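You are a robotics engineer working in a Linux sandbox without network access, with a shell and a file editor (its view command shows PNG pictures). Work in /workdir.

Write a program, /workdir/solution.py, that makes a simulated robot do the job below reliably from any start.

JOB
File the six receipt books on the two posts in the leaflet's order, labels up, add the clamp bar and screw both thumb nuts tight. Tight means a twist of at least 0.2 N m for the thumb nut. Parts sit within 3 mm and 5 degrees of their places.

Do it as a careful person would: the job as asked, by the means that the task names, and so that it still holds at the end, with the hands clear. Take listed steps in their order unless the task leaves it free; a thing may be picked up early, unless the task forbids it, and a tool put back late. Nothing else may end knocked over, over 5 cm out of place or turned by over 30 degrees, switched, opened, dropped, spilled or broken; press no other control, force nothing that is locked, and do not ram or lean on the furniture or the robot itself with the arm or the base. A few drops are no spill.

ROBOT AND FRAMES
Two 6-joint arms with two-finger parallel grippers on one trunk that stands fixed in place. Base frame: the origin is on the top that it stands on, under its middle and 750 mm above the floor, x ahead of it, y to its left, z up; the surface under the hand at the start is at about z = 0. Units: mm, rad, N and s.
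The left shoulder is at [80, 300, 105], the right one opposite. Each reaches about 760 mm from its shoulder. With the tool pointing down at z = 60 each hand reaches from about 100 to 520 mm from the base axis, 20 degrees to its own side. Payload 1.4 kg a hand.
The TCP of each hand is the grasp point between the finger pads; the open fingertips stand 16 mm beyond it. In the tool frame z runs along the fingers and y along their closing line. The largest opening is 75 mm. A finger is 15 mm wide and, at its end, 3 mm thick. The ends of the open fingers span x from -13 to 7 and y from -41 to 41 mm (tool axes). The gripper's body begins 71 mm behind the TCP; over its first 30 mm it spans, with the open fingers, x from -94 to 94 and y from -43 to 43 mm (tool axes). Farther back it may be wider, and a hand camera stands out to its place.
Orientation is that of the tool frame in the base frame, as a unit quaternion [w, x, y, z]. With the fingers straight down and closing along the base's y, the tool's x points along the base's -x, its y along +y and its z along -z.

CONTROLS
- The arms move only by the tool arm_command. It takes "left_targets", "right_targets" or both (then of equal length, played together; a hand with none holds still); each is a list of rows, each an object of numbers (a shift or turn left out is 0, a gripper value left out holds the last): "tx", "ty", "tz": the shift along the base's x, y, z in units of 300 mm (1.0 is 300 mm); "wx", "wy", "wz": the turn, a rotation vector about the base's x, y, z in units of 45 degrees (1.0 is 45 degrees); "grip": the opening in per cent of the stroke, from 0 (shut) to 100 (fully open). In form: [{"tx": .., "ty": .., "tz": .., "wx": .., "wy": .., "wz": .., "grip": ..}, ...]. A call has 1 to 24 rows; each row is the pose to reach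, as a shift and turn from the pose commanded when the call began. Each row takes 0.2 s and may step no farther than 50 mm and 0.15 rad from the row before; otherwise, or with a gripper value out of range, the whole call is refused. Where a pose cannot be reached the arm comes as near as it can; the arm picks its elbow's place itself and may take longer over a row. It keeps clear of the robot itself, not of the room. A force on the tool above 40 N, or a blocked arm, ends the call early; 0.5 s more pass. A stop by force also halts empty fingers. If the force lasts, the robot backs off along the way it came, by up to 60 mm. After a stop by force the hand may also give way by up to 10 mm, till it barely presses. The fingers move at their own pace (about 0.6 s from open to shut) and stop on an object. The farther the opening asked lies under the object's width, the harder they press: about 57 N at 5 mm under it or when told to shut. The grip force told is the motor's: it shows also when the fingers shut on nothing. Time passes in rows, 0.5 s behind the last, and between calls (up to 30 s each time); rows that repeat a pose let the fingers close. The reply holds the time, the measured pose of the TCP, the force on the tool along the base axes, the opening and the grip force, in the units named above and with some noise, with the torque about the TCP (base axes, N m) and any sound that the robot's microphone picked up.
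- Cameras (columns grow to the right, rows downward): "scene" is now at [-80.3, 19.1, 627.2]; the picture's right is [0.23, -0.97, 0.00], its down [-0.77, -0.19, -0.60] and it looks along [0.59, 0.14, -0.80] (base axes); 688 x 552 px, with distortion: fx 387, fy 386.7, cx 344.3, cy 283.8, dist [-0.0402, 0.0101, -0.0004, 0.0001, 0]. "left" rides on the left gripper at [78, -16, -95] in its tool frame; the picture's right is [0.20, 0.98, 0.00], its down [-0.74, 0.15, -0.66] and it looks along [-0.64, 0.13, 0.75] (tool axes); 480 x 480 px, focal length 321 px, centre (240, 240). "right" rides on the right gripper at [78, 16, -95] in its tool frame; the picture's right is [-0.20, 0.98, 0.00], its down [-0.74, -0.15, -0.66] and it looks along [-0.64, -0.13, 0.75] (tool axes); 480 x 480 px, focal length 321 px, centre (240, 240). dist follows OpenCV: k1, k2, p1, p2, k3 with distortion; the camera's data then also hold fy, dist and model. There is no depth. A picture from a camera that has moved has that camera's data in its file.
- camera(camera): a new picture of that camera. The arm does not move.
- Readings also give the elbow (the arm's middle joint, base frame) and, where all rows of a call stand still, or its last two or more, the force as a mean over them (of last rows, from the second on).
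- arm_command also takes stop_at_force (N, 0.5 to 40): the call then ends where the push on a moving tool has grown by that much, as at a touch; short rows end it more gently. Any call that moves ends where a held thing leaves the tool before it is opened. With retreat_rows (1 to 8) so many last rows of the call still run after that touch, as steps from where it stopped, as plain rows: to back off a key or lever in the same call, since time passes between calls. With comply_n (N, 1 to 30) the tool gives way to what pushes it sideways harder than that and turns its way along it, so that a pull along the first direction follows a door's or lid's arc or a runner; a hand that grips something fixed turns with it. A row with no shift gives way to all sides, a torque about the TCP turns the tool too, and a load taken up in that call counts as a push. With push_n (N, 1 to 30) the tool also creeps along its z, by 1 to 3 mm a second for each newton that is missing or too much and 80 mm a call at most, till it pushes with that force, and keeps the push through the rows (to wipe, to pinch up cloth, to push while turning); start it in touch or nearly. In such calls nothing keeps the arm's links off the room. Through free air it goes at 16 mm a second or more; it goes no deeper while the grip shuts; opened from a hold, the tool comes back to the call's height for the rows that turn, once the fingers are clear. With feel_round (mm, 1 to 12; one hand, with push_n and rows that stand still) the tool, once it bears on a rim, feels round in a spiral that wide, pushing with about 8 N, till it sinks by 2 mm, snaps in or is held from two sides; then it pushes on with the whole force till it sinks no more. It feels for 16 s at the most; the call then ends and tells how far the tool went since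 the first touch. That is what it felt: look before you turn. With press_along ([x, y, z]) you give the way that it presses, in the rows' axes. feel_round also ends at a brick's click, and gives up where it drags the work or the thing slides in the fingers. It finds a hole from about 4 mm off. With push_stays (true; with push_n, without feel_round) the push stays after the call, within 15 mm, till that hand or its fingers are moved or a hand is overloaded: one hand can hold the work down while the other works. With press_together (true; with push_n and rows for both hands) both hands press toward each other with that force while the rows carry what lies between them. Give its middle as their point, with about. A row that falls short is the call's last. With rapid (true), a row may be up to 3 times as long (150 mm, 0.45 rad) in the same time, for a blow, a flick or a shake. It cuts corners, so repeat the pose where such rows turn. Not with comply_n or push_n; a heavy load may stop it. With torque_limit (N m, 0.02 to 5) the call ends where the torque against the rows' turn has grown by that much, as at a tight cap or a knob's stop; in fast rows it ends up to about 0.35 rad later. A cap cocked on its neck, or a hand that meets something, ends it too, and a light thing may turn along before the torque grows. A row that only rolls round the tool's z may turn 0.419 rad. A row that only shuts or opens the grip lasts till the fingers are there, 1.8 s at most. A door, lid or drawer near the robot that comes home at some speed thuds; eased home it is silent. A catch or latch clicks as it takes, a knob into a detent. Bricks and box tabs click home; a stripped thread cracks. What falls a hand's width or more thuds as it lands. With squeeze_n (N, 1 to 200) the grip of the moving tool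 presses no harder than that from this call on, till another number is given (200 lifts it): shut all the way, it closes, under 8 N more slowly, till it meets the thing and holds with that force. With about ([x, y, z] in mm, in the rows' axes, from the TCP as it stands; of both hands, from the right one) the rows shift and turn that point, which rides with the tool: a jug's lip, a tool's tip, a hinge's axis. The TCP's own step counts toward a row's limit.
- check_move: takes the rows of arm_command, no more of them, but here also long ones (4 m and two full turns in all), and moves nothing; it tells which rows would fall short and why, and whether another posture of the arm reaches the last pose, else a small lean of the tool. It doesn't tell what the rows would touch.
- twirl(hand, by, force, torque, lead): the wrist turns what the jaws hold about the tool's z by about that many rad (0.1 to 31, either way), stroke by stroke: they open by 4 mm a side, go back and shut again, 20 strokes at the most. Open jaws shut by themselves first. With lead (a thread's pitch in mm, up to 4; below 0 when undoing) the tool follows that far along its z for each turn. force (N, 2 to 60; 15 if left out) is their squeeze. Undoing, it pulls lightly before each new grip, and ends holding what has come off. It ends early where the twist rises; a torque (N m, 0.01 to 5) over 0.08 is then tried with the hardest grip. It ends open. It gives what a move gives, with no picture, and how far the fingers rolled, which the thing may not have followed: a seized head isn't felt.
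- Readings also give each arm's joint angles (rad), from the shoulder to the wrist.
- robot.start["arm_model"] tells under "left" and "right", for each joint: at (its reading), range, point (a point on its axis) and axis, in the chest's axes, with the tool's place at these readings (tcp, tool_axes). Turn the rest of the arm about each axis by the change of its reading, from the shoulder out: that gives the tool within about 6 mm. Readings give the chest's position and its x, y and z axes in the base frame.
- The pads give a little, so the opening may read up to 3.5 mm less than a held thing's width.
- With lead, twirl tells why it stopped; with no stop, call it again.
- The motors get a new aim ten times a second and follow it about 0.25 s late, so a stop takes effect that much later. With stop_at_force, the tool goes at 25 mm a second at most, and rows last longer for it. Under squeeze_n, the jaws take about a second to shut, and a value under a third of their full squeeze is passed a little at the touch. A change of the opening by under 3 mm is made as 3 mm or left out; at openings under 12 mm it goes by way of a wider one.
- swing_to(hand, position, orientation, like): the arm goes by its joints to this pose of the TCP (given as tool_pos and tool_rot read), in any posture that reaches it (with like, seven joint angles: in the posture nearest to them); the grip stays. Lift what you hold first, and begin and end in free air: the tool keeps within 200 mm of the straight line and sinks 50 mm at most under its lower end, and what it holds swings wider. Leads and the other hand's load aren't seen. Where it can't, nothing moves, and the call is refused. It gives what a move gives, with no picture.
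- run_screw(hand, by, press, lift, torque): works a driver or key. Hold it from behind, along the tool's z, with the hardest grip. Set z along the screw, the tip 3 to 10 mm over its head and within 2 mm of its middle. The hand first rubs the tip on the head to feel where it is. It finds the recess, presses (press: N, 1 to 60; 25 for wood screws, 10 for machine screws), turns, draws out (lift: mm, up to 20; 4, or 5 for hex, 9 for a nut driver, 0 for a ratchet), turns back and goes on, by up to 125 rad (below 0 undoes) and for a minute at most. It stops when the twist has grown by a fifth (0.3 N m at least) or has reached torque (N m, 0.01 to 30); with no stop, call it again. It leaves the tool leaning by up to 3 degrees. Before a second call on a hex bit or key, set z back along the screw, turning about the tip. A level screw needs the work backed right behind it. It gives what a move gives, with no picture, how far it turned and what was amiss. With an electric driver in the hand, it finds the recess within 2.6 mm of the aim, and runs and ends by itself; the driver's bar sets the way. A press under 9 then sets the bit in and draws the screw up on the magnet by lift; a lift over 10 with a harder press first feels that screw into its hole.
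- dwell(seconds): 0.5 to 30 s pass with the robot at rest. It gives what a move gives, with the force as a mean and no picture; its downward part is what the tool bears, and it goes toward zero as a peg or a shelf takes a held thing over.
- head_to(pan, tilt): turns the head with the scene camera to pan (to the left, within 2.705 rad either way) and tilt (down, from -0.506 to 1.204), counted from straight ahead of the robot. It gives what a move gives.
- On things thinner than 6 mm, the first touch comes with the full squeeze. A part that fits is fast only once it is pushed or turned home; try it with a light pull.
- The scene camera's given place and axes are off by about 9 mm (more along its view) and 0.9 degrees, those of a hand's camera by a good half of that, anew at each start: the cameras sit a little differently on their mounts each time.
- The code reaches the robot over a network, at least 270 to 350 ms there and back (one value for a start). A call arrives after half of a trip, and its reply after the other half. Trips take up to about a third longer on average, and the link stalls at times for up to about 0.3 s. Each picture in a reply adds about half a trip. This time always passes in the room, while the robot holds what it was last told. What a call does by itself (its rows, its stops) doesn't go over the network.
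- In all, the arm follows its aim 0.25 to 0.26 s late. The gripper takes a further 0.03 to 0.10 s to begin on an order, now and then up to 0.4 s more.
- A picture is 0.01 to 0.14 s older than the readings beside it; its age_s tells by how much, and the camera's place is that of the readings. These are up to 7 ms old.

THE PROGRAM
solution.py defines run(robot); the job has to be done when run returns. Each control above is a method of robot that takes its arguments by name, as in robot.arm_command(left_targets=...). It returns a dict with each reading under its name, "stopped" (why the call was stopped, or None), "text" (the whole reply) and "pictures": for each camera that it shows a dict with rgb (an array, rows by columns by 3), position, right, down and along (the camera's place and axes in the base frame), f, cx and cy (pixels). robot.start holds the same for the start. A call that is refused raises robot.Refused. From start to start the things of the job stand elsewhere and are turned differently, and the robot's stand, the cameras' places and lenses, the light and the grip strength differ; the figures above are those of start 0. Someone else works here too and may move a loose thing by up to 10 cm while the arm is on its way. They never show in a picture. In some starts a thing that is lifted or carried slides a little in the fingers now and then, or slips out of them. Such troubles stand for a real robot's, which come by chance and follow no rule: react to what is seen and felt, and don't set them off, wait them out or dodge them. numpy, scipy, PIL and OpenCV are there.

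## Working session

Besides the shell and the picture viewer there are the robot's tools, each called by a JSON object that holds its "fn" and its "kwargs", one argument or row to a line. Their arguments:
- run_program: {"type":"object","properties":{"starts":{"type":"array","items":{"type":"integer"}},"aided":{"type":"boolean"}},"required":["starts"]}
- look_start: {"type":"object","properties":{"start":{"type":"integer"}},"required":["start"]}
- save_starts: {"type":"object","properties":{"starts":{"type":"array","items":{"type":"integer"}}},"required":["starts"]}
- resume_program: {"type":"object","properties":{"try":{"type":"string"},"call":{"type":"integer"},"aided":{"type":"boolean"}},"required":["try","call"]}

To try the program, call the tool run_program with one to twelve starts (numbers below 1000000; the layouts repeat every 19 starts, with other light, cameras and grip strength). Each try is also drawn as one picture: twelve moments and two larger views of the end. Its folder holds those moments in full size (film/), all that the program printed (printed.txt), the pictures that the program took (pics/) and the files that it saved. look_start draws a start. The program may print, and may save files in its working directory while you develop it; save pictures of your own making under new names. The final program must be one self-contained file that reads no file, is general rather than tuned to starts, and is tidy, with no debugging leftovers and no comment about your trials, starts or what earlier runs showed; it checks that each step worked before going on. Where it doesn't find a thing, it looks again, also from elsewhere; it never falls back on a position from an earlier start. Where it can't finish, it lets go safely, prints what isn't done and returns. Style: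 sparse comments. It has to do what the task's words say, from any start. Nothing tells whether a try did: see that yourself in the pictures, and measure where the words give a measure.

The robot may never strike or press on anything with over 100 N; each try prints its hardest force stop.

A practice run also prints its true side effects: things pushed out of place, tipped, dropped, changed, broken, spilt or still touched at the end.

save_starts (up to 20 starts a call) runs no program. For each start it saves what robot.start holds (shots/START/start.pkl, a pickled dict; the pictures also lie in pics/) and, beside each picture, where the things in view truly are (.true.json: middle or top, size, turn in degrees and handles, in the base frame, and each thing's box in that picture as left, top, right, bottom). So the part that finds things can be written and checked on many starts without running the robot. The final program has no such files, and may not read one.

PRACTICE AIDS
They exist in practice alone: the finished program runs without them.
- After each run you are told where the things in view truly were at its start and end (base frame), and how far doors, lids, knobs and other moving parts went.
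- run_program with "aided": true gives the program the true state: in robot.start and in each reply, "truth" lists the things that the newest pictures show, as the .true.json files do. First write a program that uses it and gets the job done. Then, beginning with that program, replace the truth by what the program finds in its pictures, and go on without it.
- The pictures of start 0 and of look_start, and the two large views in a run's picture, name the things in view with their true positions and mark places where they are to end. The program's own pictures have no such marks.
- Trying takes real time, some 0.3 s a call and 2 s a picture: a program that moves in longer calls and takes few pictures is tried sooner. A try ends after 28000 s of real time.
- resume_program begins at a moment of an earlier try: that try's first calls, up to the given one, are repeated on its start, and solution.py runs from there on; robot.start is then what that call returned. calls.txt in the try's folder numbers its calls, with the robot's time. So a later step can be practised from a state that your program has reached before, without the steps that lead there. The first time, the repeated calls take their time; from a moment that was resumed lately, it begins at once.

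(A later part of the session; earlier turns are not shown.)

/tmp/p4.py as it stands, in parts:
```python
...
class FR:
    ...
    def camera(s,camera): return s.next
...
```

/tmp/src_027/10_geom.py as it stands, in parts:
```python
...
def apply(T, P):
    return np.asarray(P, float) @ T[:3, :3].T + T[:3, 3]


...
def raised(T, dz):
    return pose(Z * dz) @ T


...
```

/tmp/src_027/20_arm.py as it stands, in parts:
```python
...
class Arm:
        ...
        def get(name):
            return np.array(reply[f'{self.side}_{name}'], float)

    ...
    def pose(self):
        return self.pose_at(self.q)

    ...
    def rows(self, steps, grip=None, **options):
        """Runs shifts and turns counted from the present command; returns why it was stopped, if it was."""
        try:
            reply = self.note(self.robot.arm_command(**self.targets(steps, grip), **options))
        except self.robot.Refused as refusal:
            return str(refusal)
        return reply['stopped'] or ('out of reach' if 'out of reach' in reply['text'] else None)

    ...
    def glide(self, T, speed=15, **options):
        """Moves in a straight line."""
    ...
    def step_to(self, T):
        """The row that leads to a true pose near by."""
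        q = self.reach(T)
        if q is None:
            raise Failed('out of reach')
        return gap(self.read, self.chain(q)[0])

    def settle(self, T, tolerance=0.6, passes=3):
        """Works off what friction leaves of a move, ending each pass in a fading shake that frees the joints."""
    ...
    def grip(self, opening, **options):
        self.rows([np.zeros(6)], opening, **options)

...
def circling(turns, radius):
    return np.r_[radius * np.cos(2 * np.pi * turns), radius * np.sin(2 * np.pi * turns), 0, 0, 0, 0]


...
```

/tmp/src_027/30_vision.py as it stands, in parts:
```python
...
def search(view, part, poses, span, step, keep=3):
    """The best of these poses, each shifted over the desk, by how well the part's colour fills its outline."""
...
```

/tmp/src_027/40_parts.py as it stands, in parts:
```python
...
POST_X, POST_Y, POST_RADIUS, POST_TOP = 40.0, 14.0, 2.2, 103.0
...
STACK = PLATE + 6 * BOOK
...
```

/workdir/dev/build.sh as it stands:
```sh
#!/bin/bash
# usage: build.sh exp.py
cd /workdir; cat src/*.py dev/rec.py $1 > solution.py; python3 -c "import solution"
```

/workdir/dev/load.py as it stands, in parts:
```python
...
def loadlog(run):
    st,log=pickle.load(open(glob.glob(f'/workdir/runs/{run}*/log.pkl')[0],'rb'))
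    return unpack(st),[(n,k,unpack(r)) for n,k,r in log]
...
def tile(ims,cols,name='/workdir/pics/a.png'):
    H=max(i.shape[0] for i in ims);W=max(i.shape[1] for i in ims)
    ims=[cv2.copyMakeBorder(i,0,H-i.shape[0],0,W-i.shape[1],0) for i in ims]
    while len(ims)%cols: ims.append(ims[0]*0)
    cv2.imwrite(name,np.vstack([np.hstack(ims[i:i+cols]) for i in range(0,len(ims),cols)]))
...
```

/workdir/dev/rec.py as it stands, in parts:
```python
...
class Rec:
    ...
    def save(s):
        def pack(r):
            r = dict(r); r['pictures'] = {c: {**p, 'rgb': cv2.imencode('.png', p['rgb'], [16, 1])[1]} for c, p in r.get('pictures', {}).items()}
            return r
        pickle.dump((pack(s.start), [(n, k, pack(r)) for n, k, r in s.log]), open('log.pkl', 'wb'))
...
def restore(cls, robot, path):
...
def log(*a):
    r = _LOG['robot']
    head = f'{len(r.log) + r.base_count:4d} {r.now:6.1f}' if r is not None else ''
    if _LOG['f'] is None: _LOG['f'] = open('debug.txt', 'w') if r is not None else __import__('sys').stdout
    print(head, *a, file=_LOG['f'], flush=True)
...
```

```bash
cd /workdir; cat /tmp/exp.py; cat src/20_arm.py
```

```text
def truth_of(job, part):
    for n, k, r in job.robot.log[::-1]:
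        ts = [t for t in r.get('truth', []) if (part.kind if isinstance(part, Nut) else part.name.split()[0].lower()) in t['name']]
        if ts and n == 'camera':
            P = job.places[part][:3, 3] if part in job.places else np.zeros(3)
            t = min(ts, key=lambda t: norm(np.array(t['centre']) - P))
            return t['centre'], t['yaw'], t['tilt']
def ready(job, part, first=False):
    for attempt in range(4):
        try:
            if attempt or not first: job.recover()
            for _ in range(5):
                job.locate(part)
                log('TRUTH', part.name, truth_of(job, part), 'seen', round(deg(tilt_of(job.places[part]))), show(job.places[part]))
                plan, at_once = job.plan(part)
                log(part.name, plan.arm.side, round(plan.cost, 1), plan.grasp.tool[:3, 3], plan.grasp.tool[:3, 2], 'direct' if at_once else 'RELAY')
                job.pick(part, plan)
                if at_once: return plan.arm
                job.lay_down(plan.arm, part)
        except Failed as f:
            log('FAILED', part.name, f)
    return None
def run(robot):
    robot = Rec(robot)
    try:
        job = Job(robot); job.prepare(); checkpoint(job)
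        for part, drops in ((job.nuts[0], ((35, 0), (55, 75))), (job.nuts[1], ((70, 60),)), (job.bar, ((90, 0),)), (BOOKS[1], ((100, 12),))):
            arm = ready(job, part, True)
            for height, lean in drops:
                if arm is None: break
                try:
                    T = job.spot_for(arm, part, arm.held[part], [])[1] if lean or part is job.bar else arm.pose
                    out = unit(np.r_[T[:2, 3] - arm.foot, 0])
                    T = moved(T, np.r_[0, 0, height + 12 - T[2, 3], np.cross(out, Z) * rad(lean)])
                    job.travel(arm, arm.reach(raised(T, 20))); arm.glide(T)
                except Exception as f: log('no move', f)
                log('DROP', part.name, show(arm.pose @ arm.held[part]))
                arm.grip(arm.opening + 14); arm.note(robot.dwell(seconds=2))
                job.let_go(arm, part)
                arm = ready(job, part)
                log('RESULT', part.name, height, lean, arm is not None); checkpoint(job)
            if arm is not None:
                with suppress(Failed): job.lay_down(arm, part)
            if now() > 900: break
        job.stand_back(); log('END')
    except Exception:
        log(traceback.format_exc()); print(traceback.format_exc()[-300:])
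    finally:
        robot.save()
def now(): return _LOG['robot'].now


JOINTS = [0, 1, 3, 4, 5, 6]
OPEN = 75.0
CAMERA_AT = {'left': [77.7, -16.2, -94.7], 'right': [77.7, 16.2, -94.7]}


class Arm:
    """One arm. Poses are true ones: the readings corrected by the calibration."""

    def __init__(self, robot, side):
        self.robot, self.side = robot, side
        start = robot.start
        model, chest = start['arm_model'][side], np.array(start['chest position'])
        self.home = np.array(model['at'])[JOINTS]
        self.limits = np.array(model['range'])[JOINTS]
        self.points = np.array(model['point'])[JOINTS] + chest
        self.axes = unit(np.array(model['axis'])[JOINTS])
        self.tool = pose(np.array(model['tcp']) + chest, ortho(np.array(model['tool_axes']).T))
        self.foot = self.points[0, :2]
        self.offsets, self.shift = np.zeros(6), np.zeros(3)
        self.cast = np.ones(3)
        self.held, self.taken_at = {}, None
        self.note(start)
        camera = camera_pose(start['pictures'][side])
        self.given_mount = pose(CAMERA_AT[side], self.read[:3, :3].T @ camera[:3, :3])
        self.mount = self.given_mount.copy()
        self.camera_shifts = [camera[:3, 3] - (self.read @ self.given_mount)[:3, 3]]

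    def chain(self, q):
        """Tool pose at these joint angles, and its Jacobian."""
        T, axes, points = np.eye(4), [], []
        for axis, point, angle in zip(self.axes, self.points, q - self.home):
            axes.append(T[:3, :3] @ axis)
            points.append(apply(T, point))
            R = rot(axis * angle)
            T = T @ pose(point - R @ point, R)
        T, axes = T @ self.tool, np.array(axes)
        return T, np.vstack([np.cross(axes, T[:3, 3] - points).T, axes.T])

    def angles(self, T, q):
        scale = np.array([1, 1, 1, 200, 200, 200])
        for _ in range(16):
            now, J = self.chain(q)
            error, J = gap(now, T) * scale, J * scale[:, None]
            if norm(error) < 0.03:
                return q
            step = np.linalg.solve(J.T @ J + 10 * np.eye(6), J.T @ error)
            q = q + step * min(1, 0.6 / abs(step).max())
        return None

    def solve(self, T, margin=0.03):
        """Joint angles that reach a true pose, or None."""
        T = pose(-self.shift) @ T
        x, y = apply(T, [-44, 0, -165])[:2] - self.foot
        azimuth = np.arctan2(y, x)
        if np.hypot(x, y) > 530:
            return None
        across = rot(Z * azimuth) @ Y
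        roll = np.arctan2(T[:3, 0] @ across, T[:3, 1] @ across)
        q = self.home.copy()
        q[0], q[5] = azimuth * np.sign(self.axes[0, 2]), -roll * np.sign(self.axes[5, 2])
        q = self.angles(T, q)
        if q is None:
            return None
        q = q - self.offsets
        return q if self.room(q) > margin else None

    def room(self, q):
        """How far the joints are from their ends and the elbow from straight."""
        return min((q - self.limits[:, 0]).min(), (self.limits[:, 1] - q).min(), (q[2] - 0.35) / 2)

    def reach(self, T, most=50):
        """Joint angles for a pose, with the fingers leaning outward as far as that needs."""
        out = unit(np.r_[T[:2, 3] - self.foot, 0])
        for lean in range(0, most + 1, 3):
            q = self.solve(moved(T, np.r_[0, 0, 0, np.cross(out, Z) * rad(lean)]))
            if q is not None:
                return q
        return None

    def cramped(self, q):
        """Whether the hand is so near an arm's foot or the head's mast that it may meet them."""
        P = apply(self.pose_at(q), [[0, 0, 0], [-44, 0, -100]])[:, :2]
        return any(norm(P - self.foot * [1, side] * abs(side), axis=1).min() < 170 for side in (-1, 0, 1))

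    def pose_at(self, q):
        return pose(self.shift) @ self.chain(q + self.offsets)[0]

    def note(self, reply):
        def get(name):
            return np.array(reply[f'{self.side}_{name}'], float)

        self.read = pose(get('tool_pos'), Rotation.from_quat(np.roll(get('tool_rot'), -1)).as_matrix())
        rough = get('joint angles')[JOINTS]
        fine = self.angles(self.read, rough)
        self.q = rough if fine is None else fine
        self.opening, self.squeeze, self.force = float(get('opening')), float(get('grasp_force')), get('wrist_force')
        self.reply = reply
        return reply

    @property
    def pose(self):
        return self.pose_at(self.q)

    def targets(self, steps, grip=None):
        rows = [dict(zip(('tx', 'ty', 'tz', 'wx', 'wy', 'wz'), np.r_[step[:3] / 300, step[3:] / rad(45)].tolist()))
                for step in steps]
        if grip is not None:
            for row, opening in zip(rows, np.broadcast_to(grip, len(rows))):
                row['grip'] = float(np.clip(opening / OPEN * 100, 0, 100))
        return {f'{self.side}_targets': rows}

    def rows(self, steps, grip=None, **options):
        """Runs shifts and turns counted from the present command; returns why it was stopped, if it was."""
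        try:
            reply = self.note(self.robot.arm_command(**self.targets(steps, grip), **options))
        except self.robot.Refused as refusal:
            return str(refusal)
        return reply['stopped'] or ('out of reach' if 'out of reach' in reply['text'] else None)

    def allows(self, path):
        """Whether the robot finds that the arm keeps clear of its body along these joint angles."""
        steps, count = [np.zeros(6)], 24 // len(path)
        for a, b in zip([self.q] + path, path):
            for i in range(count):
                step = gap(self.read, self.chain(a + (b - a) * (i + 1) / count)[0])
                if norm(step[3:] - steps[-1][3:]) > np.pi:
                    step[3:] -= 2 * np.pi * unit(step[3:])
                steps.append(step)
        return 'fall short' not in self.robot.check_move(**self.targets(steps[1:]))['text']

    def follow(self, path, speed=35, grip=None, **options):
        """Moves through joint angles at speed mm a row; returns why it was stopped, if it was."""
        poses, last = [], self.q
        for q in path:
            rates = np.array([self.chain(last + (q - last) * s)[1] @ (q - last) for s in (0, 0.5, 1)])
            count = int(max(norm(rates[:, :3], axis=1).max() / speed, norm(rates[:, 3:], axis=1).max() / 0.12)) + 1
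            poses += [self.chain(last + (q - last) * (i + 1) / count)[0] for i in range(count)]
            last = q
        for i in range(0, len(poses), 24):
            stopped = self.rows([gap(self.read, T) for T in poses[i:i + 24]], grip, **options)
            if stopped:
                return stopped
        return None

    def glide(self, T, speed=15, **options):
        """Moves in a straight line."""
        start = self.pose
        step = gap(start, T)
        count = int(norm(step[:3]) / 20) + 1
        path = [self.reach(moved(start, step * (i + 1) / count)) for i in range(count)]
        if any(q is None for q in path):
            raise Failed('out of reach')
        stopped = self.follow(path, speed, **options)
        if stopped:
            raise Failed(stopped)

    def step_to(self, T):
        """The row that leads to a true pose near by."""
        q = self.reach(T)
        if q is None:
            raise Failed('out of reach')
        return gap(self.read, self.chain(q)[0])

    def settle(self, T, tolerance=0.6, passes=3):
        """Works off what friction leaves of a move, ending each pass in a fading shake that frees the joints."""
        for i in range(passes):
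            error = gap(self.pose, T)
            if i and norm(error[:2]) < tolerance and abs(error[2]) < 2 * tolerance and norm(error[3:]) < rad(tolerance):
                break
            step, lead = self.step_to(T), int(max(norm(error[:3]) / 10, norm(error[3:]) / 0.08)) + 1
            if lead > 12:
                self.glide(T)
                continue
            rows = [step * (k + 1) / lead for k in range(lead)]
            stopped = self.rows(rows + [step + circling(k / 4, 2.5 * (1 - k / 10)) for k in range(11)])
            if stopped:
                raise Failed(stopped)

    def grip(self, opening, **options):
        self.rows([np.zeros(6)], opening, **options)

    def look(self):
        picture = self.robot.camera(camera=self.side)['pictures'][self.side]
        camera = camera_pose(picture)
        self.camera_shifts.append(camera[:3, 3] - (self.read @ self.given_mount)[:3, 3])
        read = pose(-np.median(self.camera_shifts, 0)) @ camera @ inv(self.given_mount)
        q = self.angles(read, self.q)
        if q is not None:
            self.read, self.q = read, q
        return picture


def circling(turns, radius):
    return np.r_[radius * np.cos(2 * np.pi * turns), radius * np.sin(2 * np.pi * turns), 0, 0, 0, 0]


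def camera_pose(picture):
    return pose(picture['position'], ortho(np.array([picture[k] for k in ('right', 'down', 'along')]).T))
```

```bash
cd /workdir; cat > /tmp/v.py <<'E'
exec(open('/workdir/dev/load.py').read())
import sys
ims=[]
for run,calls in (('027_start250',(404,503,608)),('027_start249',None)):
    st,L=loadlog(run)
    cams=[i for i,(n,k,r) in enumerate(L) if n=='camera' and k['camera']!='scene']
    if calls is None: calls=[c+1 for c in cams if c>292][:1]+[c+1 for c in cams[-2:]]
    for c in calls:
        r=L[c-1][2]; p=list(r['pictures'].values())[0]
        ims.append(cv2.resize(p['rgb'][...,::-1],None,fx=1.3,fy=1.3,interpolation=cv2.INTER_CUBIC))
tile(ims,3)
E
python3 /tmp/v.py
```

```text
(no output)
```

View /workdir/pics/a.png

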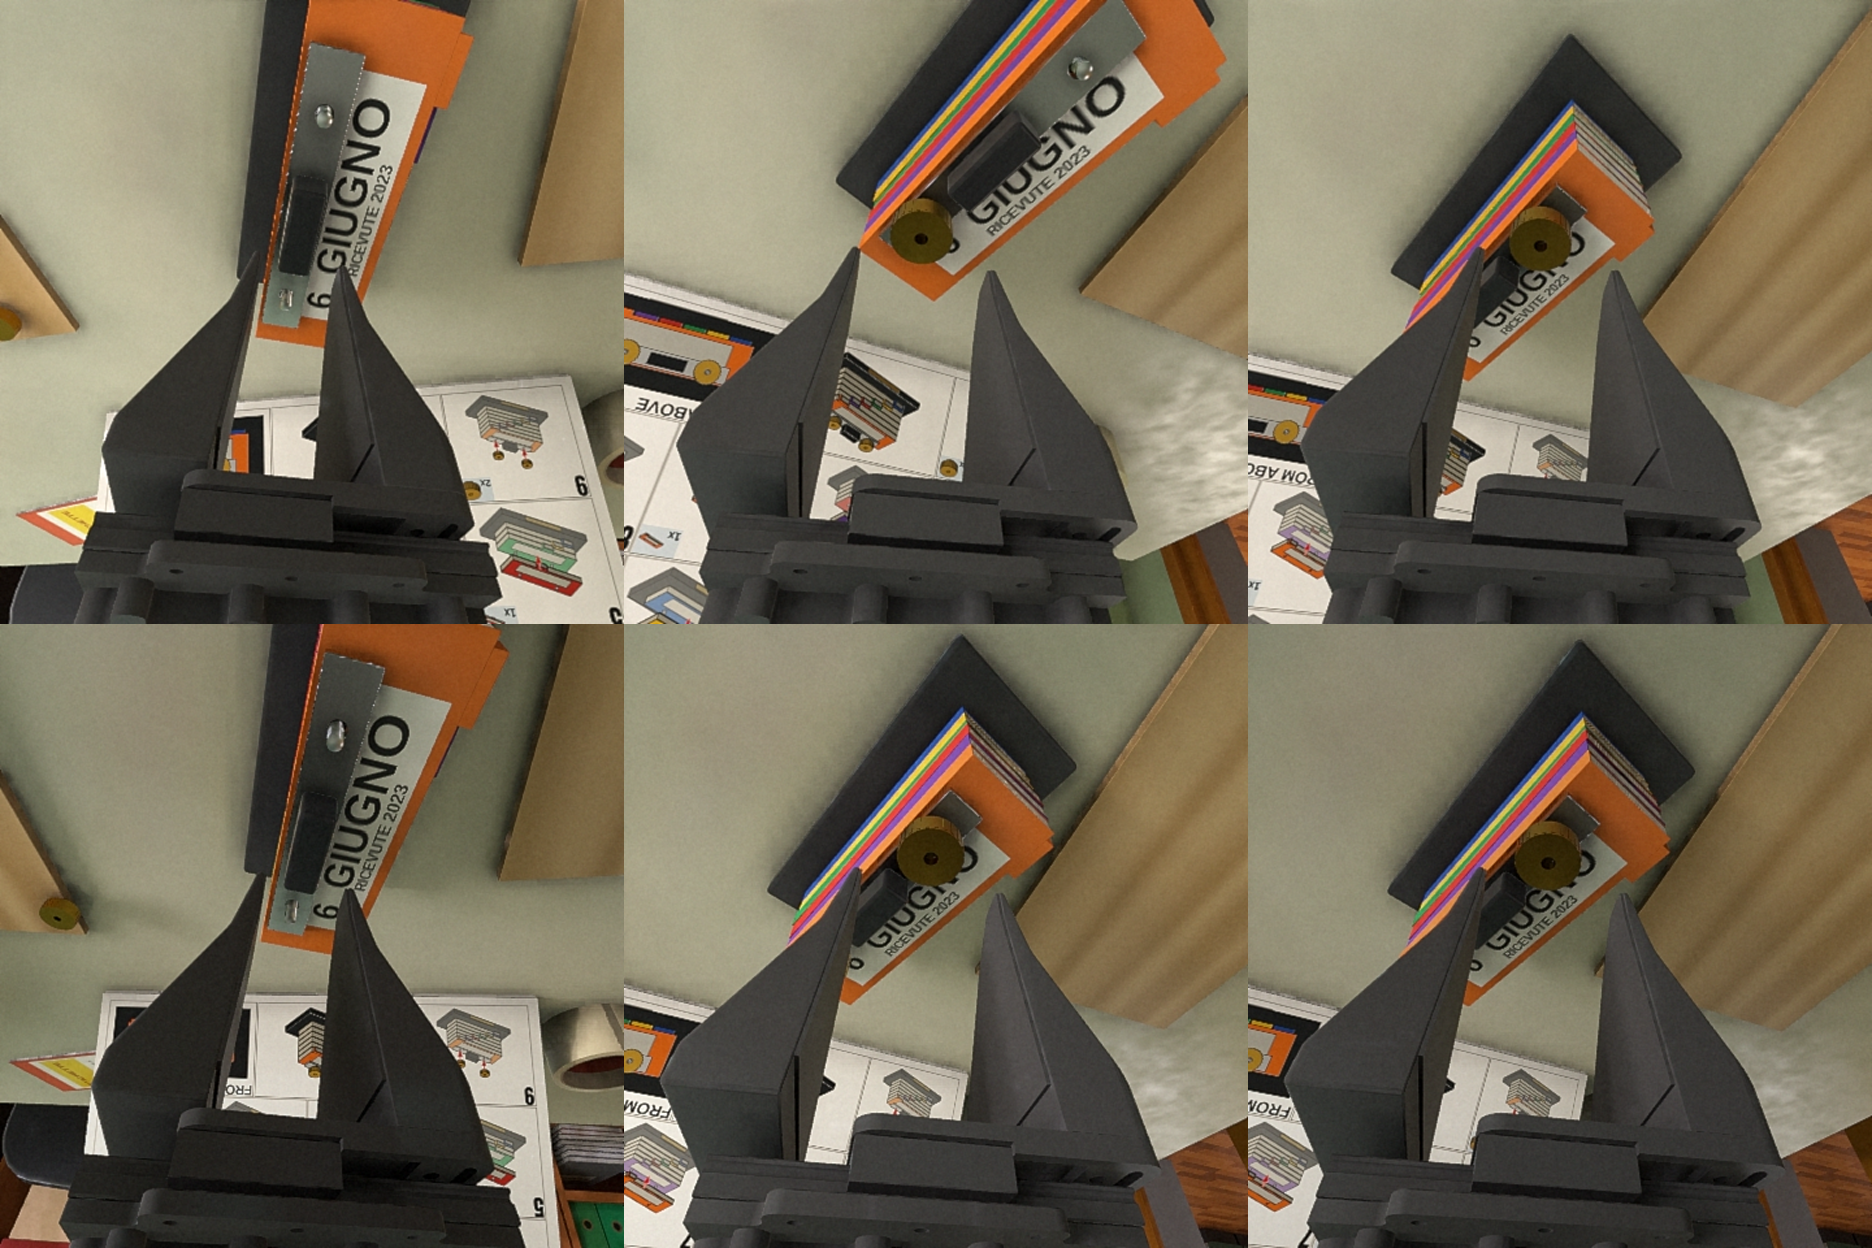

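```bash
cd /workdir; cat > /tmp/exp2.py <<'E'
def tr(job, tag):
    r = job.robot.camera(camera='left')
    log(tag, [(t['name'][:5], t['centre'], t['yaw'], t['tilt'], t.get('foot_top_z')) for t in r.get('truth', []) if t['name'][:4] in ('clam', 'june', 'may ')], job.arms[0].pose[:3, 3], job.arms[0].force)
def run(robot):
    robot = Rec(robot)
    try:
        job = restore(Job, robot, '/workdir/runs/027_start250/state_404.pkl')
        arm = job.arms[0]
        tr(job, 'start')
        base = job.places[job.base]
        arm.grip(0)
        P = apply(base, [0, POST_Y, STACK + 20])
        T = arm.pose; tip = apply(T, [0, 0, 16])
        over = pose(P - tip) @ T
        arm.glide(raised(over, 8)); arm.settle(raised(over, 4))
        tr(job, 'over')
        for d in (-3, -8, -14):
            s = arm.rows([arm.step_to(raised(over, d)) * k / 4 for k in range(1, 5)] ); log(s)
            tr(job, f'press {d}')
        arm.glide(raised(over, 20)); tr(job, 'up')
        arm.grip(30); arm.settle(raised(over, -11)); arm.grip(0, squeeze_n=30); tr(job, 'gripped')
        arm.rows([circling(k / 5, min(2, k / 2, (16 - k) / 2)) for k in range(17)]); tr(job, 'shaken')
        arm.grip(30); arm.glide(raised(over, 20)); tr(job, 'up')
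        log('END')
    except Exception:
        log(traceback.format_exc()); print(traceback.format_exc()[-300:])
    finally:
        robot.save()
E
dev/build.sh /tmp/exp2.py
```

```text
(no output)
```

{"fn": "resume_program", "kwargs": {
  "try": "027_start250",
  "call": 404,
  "aided": true
}}

```text
start 250: the program ran to its end; ended at 967 s after 25 calls; force stops 0; side effects: none; picture: runs/028_start250/film.png
truly, at the start (base frame, mm): post file base middle [363.0, 140.0, 51.0], turned 160.0 degrees; january receipt book middle [308.0, -179.0, 14.0], turned -86.0 degrees; february receipt book middle [378.0, 361.0, 14.0], turned -94.0 degrees; march receipt book middle [179.0, 276.0, 14.0], turned 107.0 degrees; april receipt book middle [223.0, -182.0, 14.0], turned -89.0 degrees; may receipt book middle [294.0, 364.0, 14.0], turned -89.0 degrees; june receipt book middle [391.0, -177.0, 14.0], turned -90.0 degrees; clamp bar middle [442.0, 358.0, 18.0], turned -92.0 degrees; thumb nut middle [448.0, -118.0, 16.0], turned 85.0 degrees; thumb nut middle [468.0, -273.0, 16.0], turned -93.0 degrees; left receipt board middle [312.0, 363.0, 4.0], turned -92.0 degrees; ballpoint pen middle [271.0, -320.0, 4.0], turned -172.0 degrees; right receipt board middle [325.0, -179.0, 4.0], turned -88.0 degrees; tape roll middle [655.0, 385.0, 24.0], turned 180.0 degrees; file cover middle [519.0, -591.0, 44.0], turned to -0.0 degrees (shut 0.0, open 178.0); receipt file leaflet middle [675.0, 107.0, 133.0], turned -91.0 degrees
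truly, at the end (base frame, mm): post file base middle [363.0, 141.0, 51.0], turned 160.0 degrees; january receipt book middle [364.0, 142.0, 22.0], turned 160.0 degrees; february receipt book middle [364.0, 142.0, 34.0], turned 160.0 degrees; march receipt book middle [364.0, 143.0, 46.0], turned 160.0 degrees; april receipt book middle [364.0, 142.0, 58.0], turned 160.0 degrees; may receipt book middle [364.0, 142.0, 70.0], turned 160.0 degrees; june receipt book middle [364.0, 142.0, 82.0], turned 160.0 degrees; clamp bar middle [358.0, 127.0, 98.0], turned 160.0 degrees; thumb nut middle [448.0, -118.0, 16.0], turned 85.0 degrees; thumb nut middle [468.0, -273.0, 16.0], turned -93.0 degrees; ballpoint pen middle [271.0, -320.0, 4.0], turned -172.0 degrees; left receipt board middle [312.0, 363.0, 4.0], turned -92.0 degrees; receipt file leaflet middle [675.0, 107.0, 133.0], turned -91.0 degrees; file cover middle [426.0, -666.0, 119.0], turned to -0.0 degrees (shut 0.0, open 178.0); right receipt board middle [325.0, -179.0, 4.0], turned -88.0 degrees; lever arch file middle [425.0, -665.0, 83.0], turned -144.0 degrees
truly, parts that move: file cover turns from 0 (shut) to 178 (open) degrees: -0 at the start, -0 to -0 on the way, -0 at the end
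```

```bash
cd /workdir; cat runs/028_start250/debug.txt | cut -c1-330
```

```text
 406  929.8 start [('may r', [364.0, 142.0, 70.0], 160.0, 0, [64.0, 76.0]), ('june ', [364.0, 142.0, 82.0], 160.0, 0, [76.0, 88.0]), ('clamp', [359.0, 127.0, 99.0], 159.0, 0, [89.0, 109.0])] [362.87 128.98 137.76] [-3.2  1.2 -1.7]
 412  942.9 over [('may r', [364.0, 142.0, 70.0], 160.0, 0, [64.0, 76.0]), ('june ', [364.0, 142.0, 82.0], 160.0, 0, [76.0, 88.0]), ('clamp', [359.0, 127.0, 99.0], 159.0, 0, [89.0, 109.0])] [355.72 130.93 128.72] [-0.2 -0.8 -0.7]
 413  945.0 None
 414  945.0 press -3 [('may r', [364.0, 142.0, 70.0], 160.0, 0, [64.0, 76.0]), ('june ', [364.0, 142.0, 82.0], 160.0, 0, [76.0, 88.0]), ('clamp', [359.0, 127.0, 99.0], 159.0, 0, [89.0, 109.0])] [354.44 130.82 123.1 ] [ 1.7  0.  -1.6]
 415  947.2 None
 416  947.2 press -8 [('may r', [364.0, 142.0, 70.0], 160.0, 0, [64.0, 76.0]), ('june ', [364.0, 142.0, 82.0], 160.0, 0, [76.0, 88.0]), ('clamp', [359.0, 127.0, 99.0], 159.0, 0, [89.0, 109.0])] [355.58 131.3  122.  ] [ 1.5 -0.9  5.2]
 417  949.5 None
 418  949.5 press -14 [('may r', [364.0, 142.0, 70.0], 160.0, 0, [64.0, 76.0]), ('june ', [364.0, 142.0, 82.0], 160.0, 0, [76.0, 88.0]), ('clamp', [359.0, 127.0, 99.0], 159.0, 0, [89.0, 109.0])] [355.58 131.63 120.98] [ 0.7 -0.4  9.3]
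 420  951.1 up [('may r', [364.0, 142.0, 70.0], 160.0, 0, [64.0, 76.0]), ('june ', [364.0, 142.0, 82.0], 160.0, 0, [76.0, 88.0]), ('clamp', [358.0, 127.0, 98.0], 159.0, 0, [88.0, 108.0])] [354.89 132.52 125.25] [-9.5  3.9 -4.3]
 424  958.1 gripped [('may r', [364.0, 142.0, 70.0], 160.0, 0, [64.0, 76.0]), ('june ', [364.0, 142.0, 82.0], 160.0, 0, [76.0, 88.0]), ('clamp', [358.0, 127.0, 98.0], 159.0, 1, [88.0, 108.0])] [356.23 130.95 111.97] [-6.1  3.5 -0.1]
 426  962.9 shaken [('may r', [364.0, 142.0, 70.0], 160.0, 0, [64.0, 76.0]), ('june ', [364.0, 142.0, 82.0], 160.0, 0, [76.0, 88.0]), ('clamp', [358.0, 127.0, 98.0], 160.0, 1, [88.0, 108.0])] [355.86 130.37 112.1 ] [-1.5  0.9 -0.3]
 429  966.3 up [('may r', [364.0, 142.0, 70.0], 160.0, 0, [64.0, 76.0]), ('june ', [364.0, 142.0, 82.0], 160.0, 0, [76.0, 88.0]), ('clamp', [358.0, 127.0, 98.0], 160.0, 0, [88.0, 108.0])] [354.85 130.68 145.11] [ 2.5 -1.2  0. ]
 429  966.3 END
```

```bash
cd /workdir; grep -B8 -A22 "FAILED" runs/027_start253/debug.txt | cut -c1-190; echo ======; sed -n '/CHECKPOINT.*March/,/CHECKPOINT.*clamp/p' runs/027_start262/debug.txt | grep -v '^        0\.' | cut -c1-170 | head -120
```

```text
 452 1130.6       stroke 0 104.2 [0.7 2.2 2.7] [-12.6   5.6   0.1] [0.01, 0.06, 0.13] 22.3 57.6 None
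 456 1144.1       stroke 0 103.8 [-0.1  1.1 -2. ] [-8.5  3.7  0.5] [-0.07, 0.12, 0.11] 23.9 57.6 None
 460 1156.6       stroke 0 104.2 [ 0.3  2.1 -3.7] [-10.3   6.1  -0.7] [-0.05, -0.15, 0.12] 23.9 57.6 None
 465 1173.3       stroke 0 104.0 [1.  3.8 0.8] [-14.6   6.5  -1.2] [0.1, -0.41, 0.15] 22.3 57.8 None
 470 1189.2       stroke 0 103.8 [ 0.9  3.7 -3.7] [-13.    6.4  -0.1] [-0.01, -0.12, 0.14] 23.8 57.6 None
 474 1201.7       stroke 0 103.8 [-0.1  0.5 -1.3] [-8.9  3.   0.5] [-0.02, 0.2, 0.11] 23.9 57.8 None
 478 1214.2       stroke 0 104.0 [ 0.   1.4 -3.6] [-8.5  2.4 -0.6] [0.04, 0.16, 0.13] 22.4 58.7 None
 483 1230.0       stroke 0 104.3 [-0.2  0.6 -1.6] [-15.2   7.2  -1. ] [-0.04, 0.02, 0.13] 23.7 58.2 None
 487 1241.6 FAILED second thumb nut the fingers missed it
 494 1254.9 screw second thumb nut 7.941854607734445 left [ 0.57  0.   -0.82] 105.0
 498 1265.3    base 0.74 119 [ 1.7  1.4  2.1  0.2 -0.2  0.4]
 498 1265.3    posts 0.0 0 [0. 0. 0. 0. 0. 0.]
 498 1265.3    nut seen 0.83 [-0.1  0.3  2.4 -0.3 -0.  -0. ]
 503 1279.0       stroke 0 104.8 [-1.4 -3.6  0.9] [-13.8   6.5  -1.3] [-0.08, 0.12, 0.12] 23.9 58.9 None
 508 1294.5       stroke 0 103.6 [-1.1 -1.7 -1.3] [-7.2  2.5  0.1] [0.03, 0.25, 0.11] 22.5 58.3 None
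 512 1306.7       stroke 0 104.4 [-1.3 -1.  -0.6] [-12.8   4.3  -0.4] [-0.03, 0.09, 0.12] 23.5 58.1 None
 516 1319.4       stroke 0 104.7 [-1.2 -2.  -1.6] [-10.2   4.5   0.1] [0.0, 0.19, 0.14] 24.1 57.4 None
 520 1331.9       stroke 0 104.3 [-0.4 -0.1 -3.3] [-13.6   4.    0.8] [0.19, 0.19, 0.13] 22.4 58.3 None
 525 1347.7       stroke 0 104.1 [-0.8  1.5  1. ] [-9.2  3.1  0.7] [0.06, 0.05, 0.1] 22.3 58.2 None
 530 1363.6       stroke 0 104.4 [-0.4 -0.3 -0.2] [-6.3  2.2  0.2] [0.01, 0.0, 0.11] 23.8 57.9 None
 535 1379.0       stroke 0 104.5 [-0.4 -0.4 -3.2] [-9.5  4.4  0.3] [0.03, 0.1, 0.1] 23.9 58.0 None
 540 1394.5       stroke 0 104.4 [-0.7 -0.8 -1.4] [-12.    4.5   0.3] [-0.03, 0.19, 0.15] 22.4 58.3 None
 544 1406.6       stroke 0 104.4 [-0.9 -0.9 -4.4] [-12.2   5.1  -1.1] [-0.11, 0.13, 0.14] 23.8 57.5 None
 549 1423.0       stroke 0 103.9 [-0.6 -0.8 -2. ] [-14.4   5.4  -1.1] [-0.07, -0.1, 0.14] 23.9 58.0 None
 553 1437.1       stroke 0 103.4 [-1.3 -1.8 -3. ] [-13.2   6.2  -1.5] [-0.12, -0.16, 0.26] 22.5 58.0 None
 557 1449.5       stroke 0 48.3 [-1.5 -0.3 -3.7] [-4.7  4.6  0.5] [-0.01, -0.13, -0.16] 22.4 58.2 stopped in row 8 (left hand): the torque grew by the amount asked; the
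 562 1464.8       stroke 1 39.7 [ 0.7 -0.5  2.4] [-2.6  2.6 -0.9] [0.01, -0.07, -0.14] 22.3 58.0 stopped in row 15 (left hand): the torque grew by the amount asked; th
 566 1477.2       stroke 1 30.9 [ 0.6 -0.5 -2.8] [-3.5  2.8  0.2] [-0.05, -0.15, 0.04] 22.5 57.8 stopped in row 14 (left hand): the torque grew by the amount asked; th
 569 1480.5    base 0.74 115 [-2.  -1.4  1.9  0.3 -0.  -0.4]
 569 1480.5    posts 0.0 0 [0. 0. 0. 0. 0. 0.]
 569 1480.5    nut seen 0.82 [-0.1  0.3 -0.2 -0.4 -0.  -0. ]
======
 162  342.7 CHECKPOINT 162 March book
 164  347.8 April book (208.8,-131.9,8.2) yaw -92.5 up [-0.01  0.  ] right 4.1 [-16.   0.  19.] [ 0.  0. -1.] RELAY
 167  356.8    refit April book 0.96 190 [ 0.1  0.1  2.2 -1.   0.2 -0. ]
 169  358.6    refit April book 0.97 196 [-0.1 -0.1 -0.2  0.1 -0.  -0.1]
 173  368.1    at grasp [-0.   0.1  0.6  0.1 -0.2 -0. ]
 174  370.2    opening 47.9 35.3
 176  371.9    hold 0.96 174 [-0.2 -0.  -0.3 -0.   0.7  0.1] 47.9 34.9 0.0
 179  379.3    laid (200.0,40.0,0.0) yaw 179.9 up [ 0. -0.] [-0.6  1.3  1.6  0.5  0.4 -0. ] [-1.4 -2.2  1.1]
 181  381.9 April book (199.3,41.4,-0.6) yaw 179.8 up [ 0. -0.] left 3.0 [-13.22  -0.    19.42] [-0.17  0.   -0.98] direct
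 185  395.7    refit April book 0.95 220 [ 0.8  2.   3.9 -0.4  1.3 -0.3]
 187  397.5    refit April book 0.93 222 [ 0.7 -0.1 -0.6 -0.1 -0.3  0. ]
 191  407.5    at grasp [-0.3  0.1 -0.  -0.1 -0.   0.2]
 192  409.6    opening 47.9 34.1
 194  411.3    hold 0.89 188 [ 1.6  0.4  0.5  0.2  0.8 -0.2] 47.9 33.8 0.0
 194  411.3    shift [-12.87  37.87   0.  ]
 197  420.7    hold 0.84 188 [-0.  -0.   0.   0.1 -0.1  0. ] 47.9 34.2 0.0
 197  420.7    base 0.69 218 [ 2.7 -0.1 -2.3  0.3  0.   0.2]
 197  420.7    posts 0.76 92 [-0.5  0.2  0.1 -0.  -0.   0.1]
 201  435.1       peck [0. 0.] [ 0.53 -0.9 ] [ 1.43 -0.19] [-0.3 -1.3 -0.3] [-8.6  2.1 -1.3]
 202  440.6       peck [-1.   0.5] [ 0.9  -0.66] [ 1.73 -0.12] [-0.6 -1.6 -0.3] [1.3 0.1 4.1]
 203  446.0       peck [-1.   0.5] [-1.77  1.34] [-7.43 -8.11] [-0.4 -0.7 -0.3] [-1.2  0.   0.8]
 205  447.4    hold 0.84 186 [ 0.5 -0.3 -1.7  0.9  2.4 -0.3] 47.9 34.4 0.0
 205  447.4       sunk [  2.42  -0.69 -14.48] [  2.37  -1.06 -11.83]
 206  450.0    down [ 2.4  0.2  2.6  0.7 -0.5  0.2] [ 6.7 -0.8  5.8]
 209  454.0    seated 0.88 [ 5.6  0.9  6.   4.3 -0.1 -0. ]
 209  454.0 FAILED April book it does not sit
 218  470.9    examine April book [401.36 195.5   52.  ] 
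 218  470.9 CHECKPOINT 218 April book
 218  470.9 May book (362.4,413.2,8.0) yaw -85.9 up [ 0.03 -0.11] left 1.8 [ 2.78 -0.   19.42] [-0.17  0.   -0.98] direct
 220  477.7    refit May book 0.97 242 [ 0.1  0.4  1.6 -0.3  0.3  0.1]
 222  479.6    refit May book 0.96 242 [ 0.  -0.1 -0.1  0.1 -0.2 -0.1]
 226  489.7    at grasp [-0.6  0.  -0.7 -0.2  0.3  0. ]
 227  491.8    opening 47.9 34.8
 229  493.4    hold 0.92 206 [ 1.3  0.4  1.  -0.4  0.2  0.3] 47.9 34.1 0.0
 229  493.4    shift [-13.07  37.8    0.  ]
 232  500.9    hold 0.84 207 [-0.2  0.1  0.3 -0.3 -0.2  0. ] 47.9 34.5 0.0
 232  500.9    base 0.7 231 [-1.6 -0.  -0.1  0.3  0.4 -0.4]
 232  500.9    posts 0.74 78 [-0.2  0.  -0.   0.   0.  -0.1]
 234  508.9       peck [0. 0.] [-0.98 -0.4 ] [-8.21 -8.3 ] [-0.1 -0.1 -0.1] [ 3.5 -0.9  2.4]
 236  510.4    hold 0.92 205 [ 0.3 -0.2 -0.7  0.4  0.4 -0.2] 47.9 34.3 0.0
 236  510.4       sunk [  1.02   0.06 -16.61] [  1.02   0.18 -16.24]
 237  512.5    down [ 1.7  0.1  1.1  0.3 -0.3 -0. ] [ 1.5 -0.3  1.7]
 240  515.7    seated 0.92 [ 1.9  0.4  2.1  1.3 -1.2  0.2]
 240  515.7 CHECKPOINT 240 May book
 240  515.7 June book (383.3,-87.4,7.5) yaw 101.2 up [0.09 0.04] left 2.5 [ 5.47 -0.   19.37] [-0.34  0.   -0.94] direct
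 242  520.7    refit June book 0.96 243 [-0.5  2.1  3.7  0.3  1.  -0.5]
 244  522.5    refit June book 0.96 243 [-1.5 -1.5 -0.5 -0.1 -0.2 -0.1]
 248  532.3    at grasp [ 0.9 -0.4  1.3 -0.3 -0.2  0.1]
 249  534.4    opening 47.9 34.0
 251  536.1    hold 0.89 203 [-0.9  0.3 -0.5  0.5 -0.4 -0.3] 47.9 33.6 0.0
 251  536.1    shift [-17.5   52.14   0.  ]
 254  545.6    hold 0.87 203 [ 0.1  0.  -0.1 -0.2  0.1 -0.1] 47.9 34.8 0.0
 254  545.6    base 0.72 257 [-0.6  1.7  1.1  0.7  0.4 -0. ]
 254  545.6    posts 0.76 54 [ 0.1 -0.7  0.1  0.  -0.   0.1]
 257  557.1       peck [0. 0.] [ 1.48 -0.3 ] [ 1.36 -0.42] [-0.1 -1.4 -0.5] [1.8 0.5 4.9]
 258  562.5       peck [-1.  0.] [-1.32 -0.29] [-9.42 -9.65] [-0.1 -0.2 -0.5] [ 4.4 -2.2  0.7]
 260  563.9    hold 0.88 203 [ 0.1 -0.1 -0.2  0.2  0.4 -0.1] 47.9 34.3 0.0
 260  563.9       sunk [  1.81   0.18 -17.2 ] [  1.81  -0.32 -17.11]
 261  565.7    down [ 1.5 -0.1 -0.   0.2 -0.2  0.3] [ 0.6 -0.2  1.9]
 264  568.5    seated 0.98 [ 2.   0.8  0.6  1.9 -0.7  0.1]
 264  568.5 CHECKPOINT 264 June book
 268  577.3    examine clamp bar [512.59 417.76  14.  ] 
 268  577.3 clamp bar (509.5,413.7,7.2) yaw 91.0 up [-2.4  -0.56] left 3.6 [-5.47  0.   25.2 ] [ 0.34  0.   -0.94] direct
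 270  588.2    refit clamp bar 0.86 153 [-1.4  1.4 -0.2  0.3  5.1 -0.2]
 272  590.0    refit clamp bar 0.87 142 [-0.2  1.9  0.4 -0.   0.6  0.3]
 276  600.4    at grasp [-0.1 -0.1  1.7  0.2 -0.4 -0. ]
 277  601.8    opening 12.5 31.6
 279  603.4    hold 0.69 74 [ 0.9  1.2  1.9 -0.2  2.1 -0.3] 12.5 31.6 0.0
 279  603.4    shift [ 3.96 19.6   0.  ]
 282  613.0    hold 0.71 64 [ 4.3 -2.6 -7.9  4.   2.2 -2. ] 12.5 31.1 0.0
 282  613.0    base 0.84 188 [-0.8 -2.2  1.2 -0.2  0.6  0.1]
 282  613.0    posts 0.9 30 [ 0.1 -0.4  0.3  0.  -0.  -0.5]
 286  627.3       peck [0. 0.] [ 0.89 -1.3 ] [1.66 2.88] [-0.6 -1.1 -0.5] [-2.8  1.4  2.2]
 287  632.8       peck [-2.  0.] [-1.4  -0.19] [1.68 3.43] [-0.8 -1.6 -0.6] [ 1.2 -1.5  6.3]
 288  638.2       peck [-3.  0.] [-2.49 -0.11] [1.31 2.96] [-0.6 -1.4 -0.7] [-1.5  0.8  3.7]
 289  643.6       peck [-2.5  1. ] [-2.53  0.74] [1.51 3.16] [-0.6 -1.5 -0.4] [-3.   1.1  0.9]
 290  649.0       peck [-3.  -1.5] [-2.5  -0.95] [1.5  3.08] [-0.3 -1.3 -0.5] [-1.1  0.2  2.3]
 292  650.7    hold 0.57 64 [-1.   1.8 -0.  -0.7 -0.2  0.4] 12.5 31.3 0.0
 294  652.5    hold 0.61 73 [-4.1  0.   6.   0.5 -3.   0.6] 12.5 30.8 0.0
 294  652.5    shift [ 4.11 19.57  0.  ]
 297  658.5    hold 0.72 68 [ 0.   0.  -0.  -3.1  0.4  0.9] 12.5 31.4 0.0
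 297  658.5    base 0.83 198 [-0.1  1.6  1.4 -0.2  0.5  0.7]
 297  658.5    posts 0.83 30 [-0.  -0.4  0.2  0.  -0.  -0.5]
 301  672.7       peck [1.  0.5] [ 1.15 -1.26] [-8.45 -8.18] [-0.  -0.2 -0.7] [-4.3  2.8 -4.3]
 303  674.1    hold 0.59 63 [ 8.8 -1.8 -8.   2.6  7.7 -2.6] 12.5 31.2 0.0
 303  674.1       sunk [-8.7  -2.38 -4.9 ] [ -9.38  -1.27 -15.26]
 305  676.5    hold 0.63 66 [  7.   -2.2 -10.   -2.3   4.8   1.6] 12.5 31.1 0.0
 305  676.5    shift [  9.43 -28.48   0.  ]
 308  682.7    hold 0.61 74 [-7.6  5.4 21.1 -3.4 -1.2  1.2] 12.5 31.2 0.0
 308  682.7    base 0.79 306 [ 0.3 -2.7  1.6 -1.   0.1  0.4]
 308  682.7    posts 0.63 30 [-0.2 -0.2 -0.3  0.   0.   0.2]
 312  697.2       peck [1.  0.5] [ 1.29 -0.82] [-1.65 -0.71] [-0.5 -0.9 -0.8] [-0.9  0.6  1.9]
 313  702.6       peck [1. 1.] [0.45 0.96] [-1.78 -0.99] [-0.5 -0.8 -0.8] [ 1.  -1.1  3.7]
 314  708.1       peck [2.  0.5] [ 1.16 -0.49] [-1.53 -0.9 ] [-0.6 -0.7 -0.7] [ 2.8 -1.   4.8]
 315  713.5       peck [2.5 1. ] [3.61 1.7 ] [-1.5  -0.47] [-0.2 -0.8 -0.7] [-0.1  0.7  3.2]
 316  718.9       peck [0.5 1.5] [-0.1   1.16] [-5.89 -5.67] [-0.4 -0.3 -0.3] [-2.2  0.8  0.1]
 318  720.3    hold 0.54 63 [-11.2   0.    5.4  -0.7  -1.6   1.8] 12.5 31.1 0.0
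 318  720.3       sunk [ 11.74   1.62 -12.65] [11.67 -0.3  -9.89]
 320  722.7    hold 0.57 71 [ 3.  -0.5 -5.4  2.7 -8.4 -0.6] 12.5 31.5 0.0
 320  722.7    shift [-6.48 18.92  0.  ]
 323  728.7    hold 0.66 73 [-0.3 -0.9 -2.9  6.  -1.  -2.2] 12.5 31.3 0.0
 323  728.7    base 0.84 193 [ 0.5  3.1  1.1 -0.2  0.4 -0. ]
 323  728.7    posts 0.93 30 [ 0.4 -0.3 -0.1  0.   0.  -0.4]
 326  739.6       peck [-1.   0.5] [ 0.92 -0.04] [-9.07 -8.39] [ 0.  -0.5 -0.3] [-3.7  3.7 -3.2]
 328  741.1    hold 0.58 59 [ 8.2 -2.5 -9.5 -0.6  5.8 -0.4] 12.5 31.6 0.0
 328  741.1       sunk [-9.54 -3.09 -4.75] [ -9.88  -1.62 -12.02]
 330  743.6    hold 0.62 71 [-7.   3.2 10.9 -4.4 -4.4  2.3] 12.5 31.0 0.0
 330  743.6 FAILED clamp bar it does not go onto the posts
 336  753.5    hold 0.75 71 [ 0.  -0.7 -2.3  1.8 -1.8 -0.3] 12.5 30.8 0.0
 340  767.0    laid (240.0,60.0,0.0) yaw 0.2 up [0. 0.] [ 2.1 -1.1  0.3 -0.5 -0.5  0.2] [-1.3 -0.3  2.5]
 346  775.6    examine clamp bar [242.24  58.77  11.39] 
 346  775.6 clamp bar (239.8,58.3,0.8) yaw 0.3 up [-0.06  0.27] left 2.2 [-2.78  0.   25.09] [ 0.17  0.   -0.98] direct
 348  786.9    refit clamp bar 0.85 154 [2.  0.7 0.3 1.2 0.4 0.1]
 350  788.7    refit clamp bar 0.86 154 [ 0.3  0.1 -1.1  0.8 -0.4 -0.2]
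 354  798.3    at grasp [ 0.  -0.2  1.4 -0.1 -0.1  0.1]
 355  799.7    opening 12.5 31.7
 357  801.4    hold 0.71 78 [ 0.5  0.6 -0.3  0.6 -0.9 -0.2] 12.5 32.3 0.0
 357  801.4    shift [-22.46  19.89   0.  ]
 360  810.7    hold 0.66 78 [-0.9 -0.1  1.1  1.4 -0.3 -0.1] 12.5 32.2 0.0
 360  810.7    base 0.87 211 [-2.2 -0.3  2.  -0.1  0.7  0.1]
```

```bash
cd /workdir; cat > /tmp/stats.py <<'E'
import glob,sys,re,collections
import numpy as np
S=collections.defaultdict(list)
for f in sorted(glob.glob(f'/workdir/runs/{sys.argv[1]}*/debug.txt')):
    pecks=[];n=0;kind='book';end=None
    for l in open(f):
        w=l.split()
        if len(w)<3: continue
        if 'direct' in l or 'RELAY' in l: kind='nut' if 'nut' in l else 'bar' if 'bar' in l else 'book'
        if w[2]=='peck': n+=1
        if w[2]=='CHECKPOINT' and n: pecks.append(n);n=0
        if w[2] in('hold','seated') : S[w[2],kind].append(float(w[3]))
        if w[2]=='base': S['base',''].append(float(w[3]))
        if w[2]=='nut' and w[3]=='seen': S['nutseen',''].append(float(w[4]))
        if w[2]=='refit':
            m=re.search(r' (\d\.\d+) \d+ \[',l)
            if m: S['refit','nut' if 'nut' in l else 'bar' if 'bar' in l else 'book'].append(float(m.group(1)))
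        if w[2]=='END': end=w[1]
    print(f.split('/')[-2],pecks,end)
for k,v in sorted(S.items()): print(k,len(v),np.sort(v)[:6],np.median(v))
E
python3 /tmp/stats.py 027
```

```text
027_start247 [1, 1, 1, 3, 1, 2, 1, 8, 1] 1402.0
027_start249 [1, 1, 1, 2, 1, 1, 1, 10, 2] 1575.5
027_start250 [6, 7, 1, 2, 2, 2, 8, 1, 2] 1568.9
027_start251 [1, 1, 1, 1, 1, 1, 1, 2, 3] 1502.7
027_start253 [1, 1, 1, 1, 1, 1, 1, 2, 1] 1563.9
027_start254 [1, 2, 1, 1, 1, 1, 1, 2, 1] 1450.2
027_start256 [1, 1, 1, 1, 1, 1, 7, 2, 6] 1429.4
027_start258 [1, 1, 1, 1, 1, 8, 1, 1, 1] 1458.3
027_start262 [1, 1, 1, 3, 1, 2, 15, 1, 2] 1741.4
027_start263 [1, 1, 1, 1, 1, 1, 2, 2, 8] 1462.3
027_start264 [1, 1, 2, 1, 1, 1, 8, 2, 1] 1595.9
027_start265 [1, 2, 2, 1, 1, 2, 1, 2, 1] 1584.5
('base', '') 254 [0.57 0.57 0.63 0.63 0.65 0.65] 0.8
('hold', 'bar') 70 [0.54 0.55 0.56 0.57 0.57 0.58] 0.72
('hold', 'book') 251 [0.8  0.8  0.82 0.82 0.83 0.83] 0.9
('hold', 'nut') 90 [0.64 0.68 0.69 0.7  0.72 0.72] 0.84
('nutseen', '') 101 [0.63 0.63 0.64 0.64 0.64 0.65] 0.82
('refit', 'bar') 30 [0.72 0.75 0.76 0.77 0.78 0.79] 0.85
('refit', 'book') 196 [0.   0.   0.89 0.89 0.89 0.9 ] 0.96
('refit', 'nut') 60 [0.63 0.65 0.68 0.68 0.69 0.73] 0.88
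('seated', 'bar') 12 [0.69 0.72 0.74 0.77 0.77 0.78] 0.795
('seated', 'book') 72 [0.87 0.88 0.91 0.91 0.92 0.92] 0.96
('seated', 'nut') 24 [0.69 0.71 0.79 0.79 0.8  0.8 ] 0.865
```

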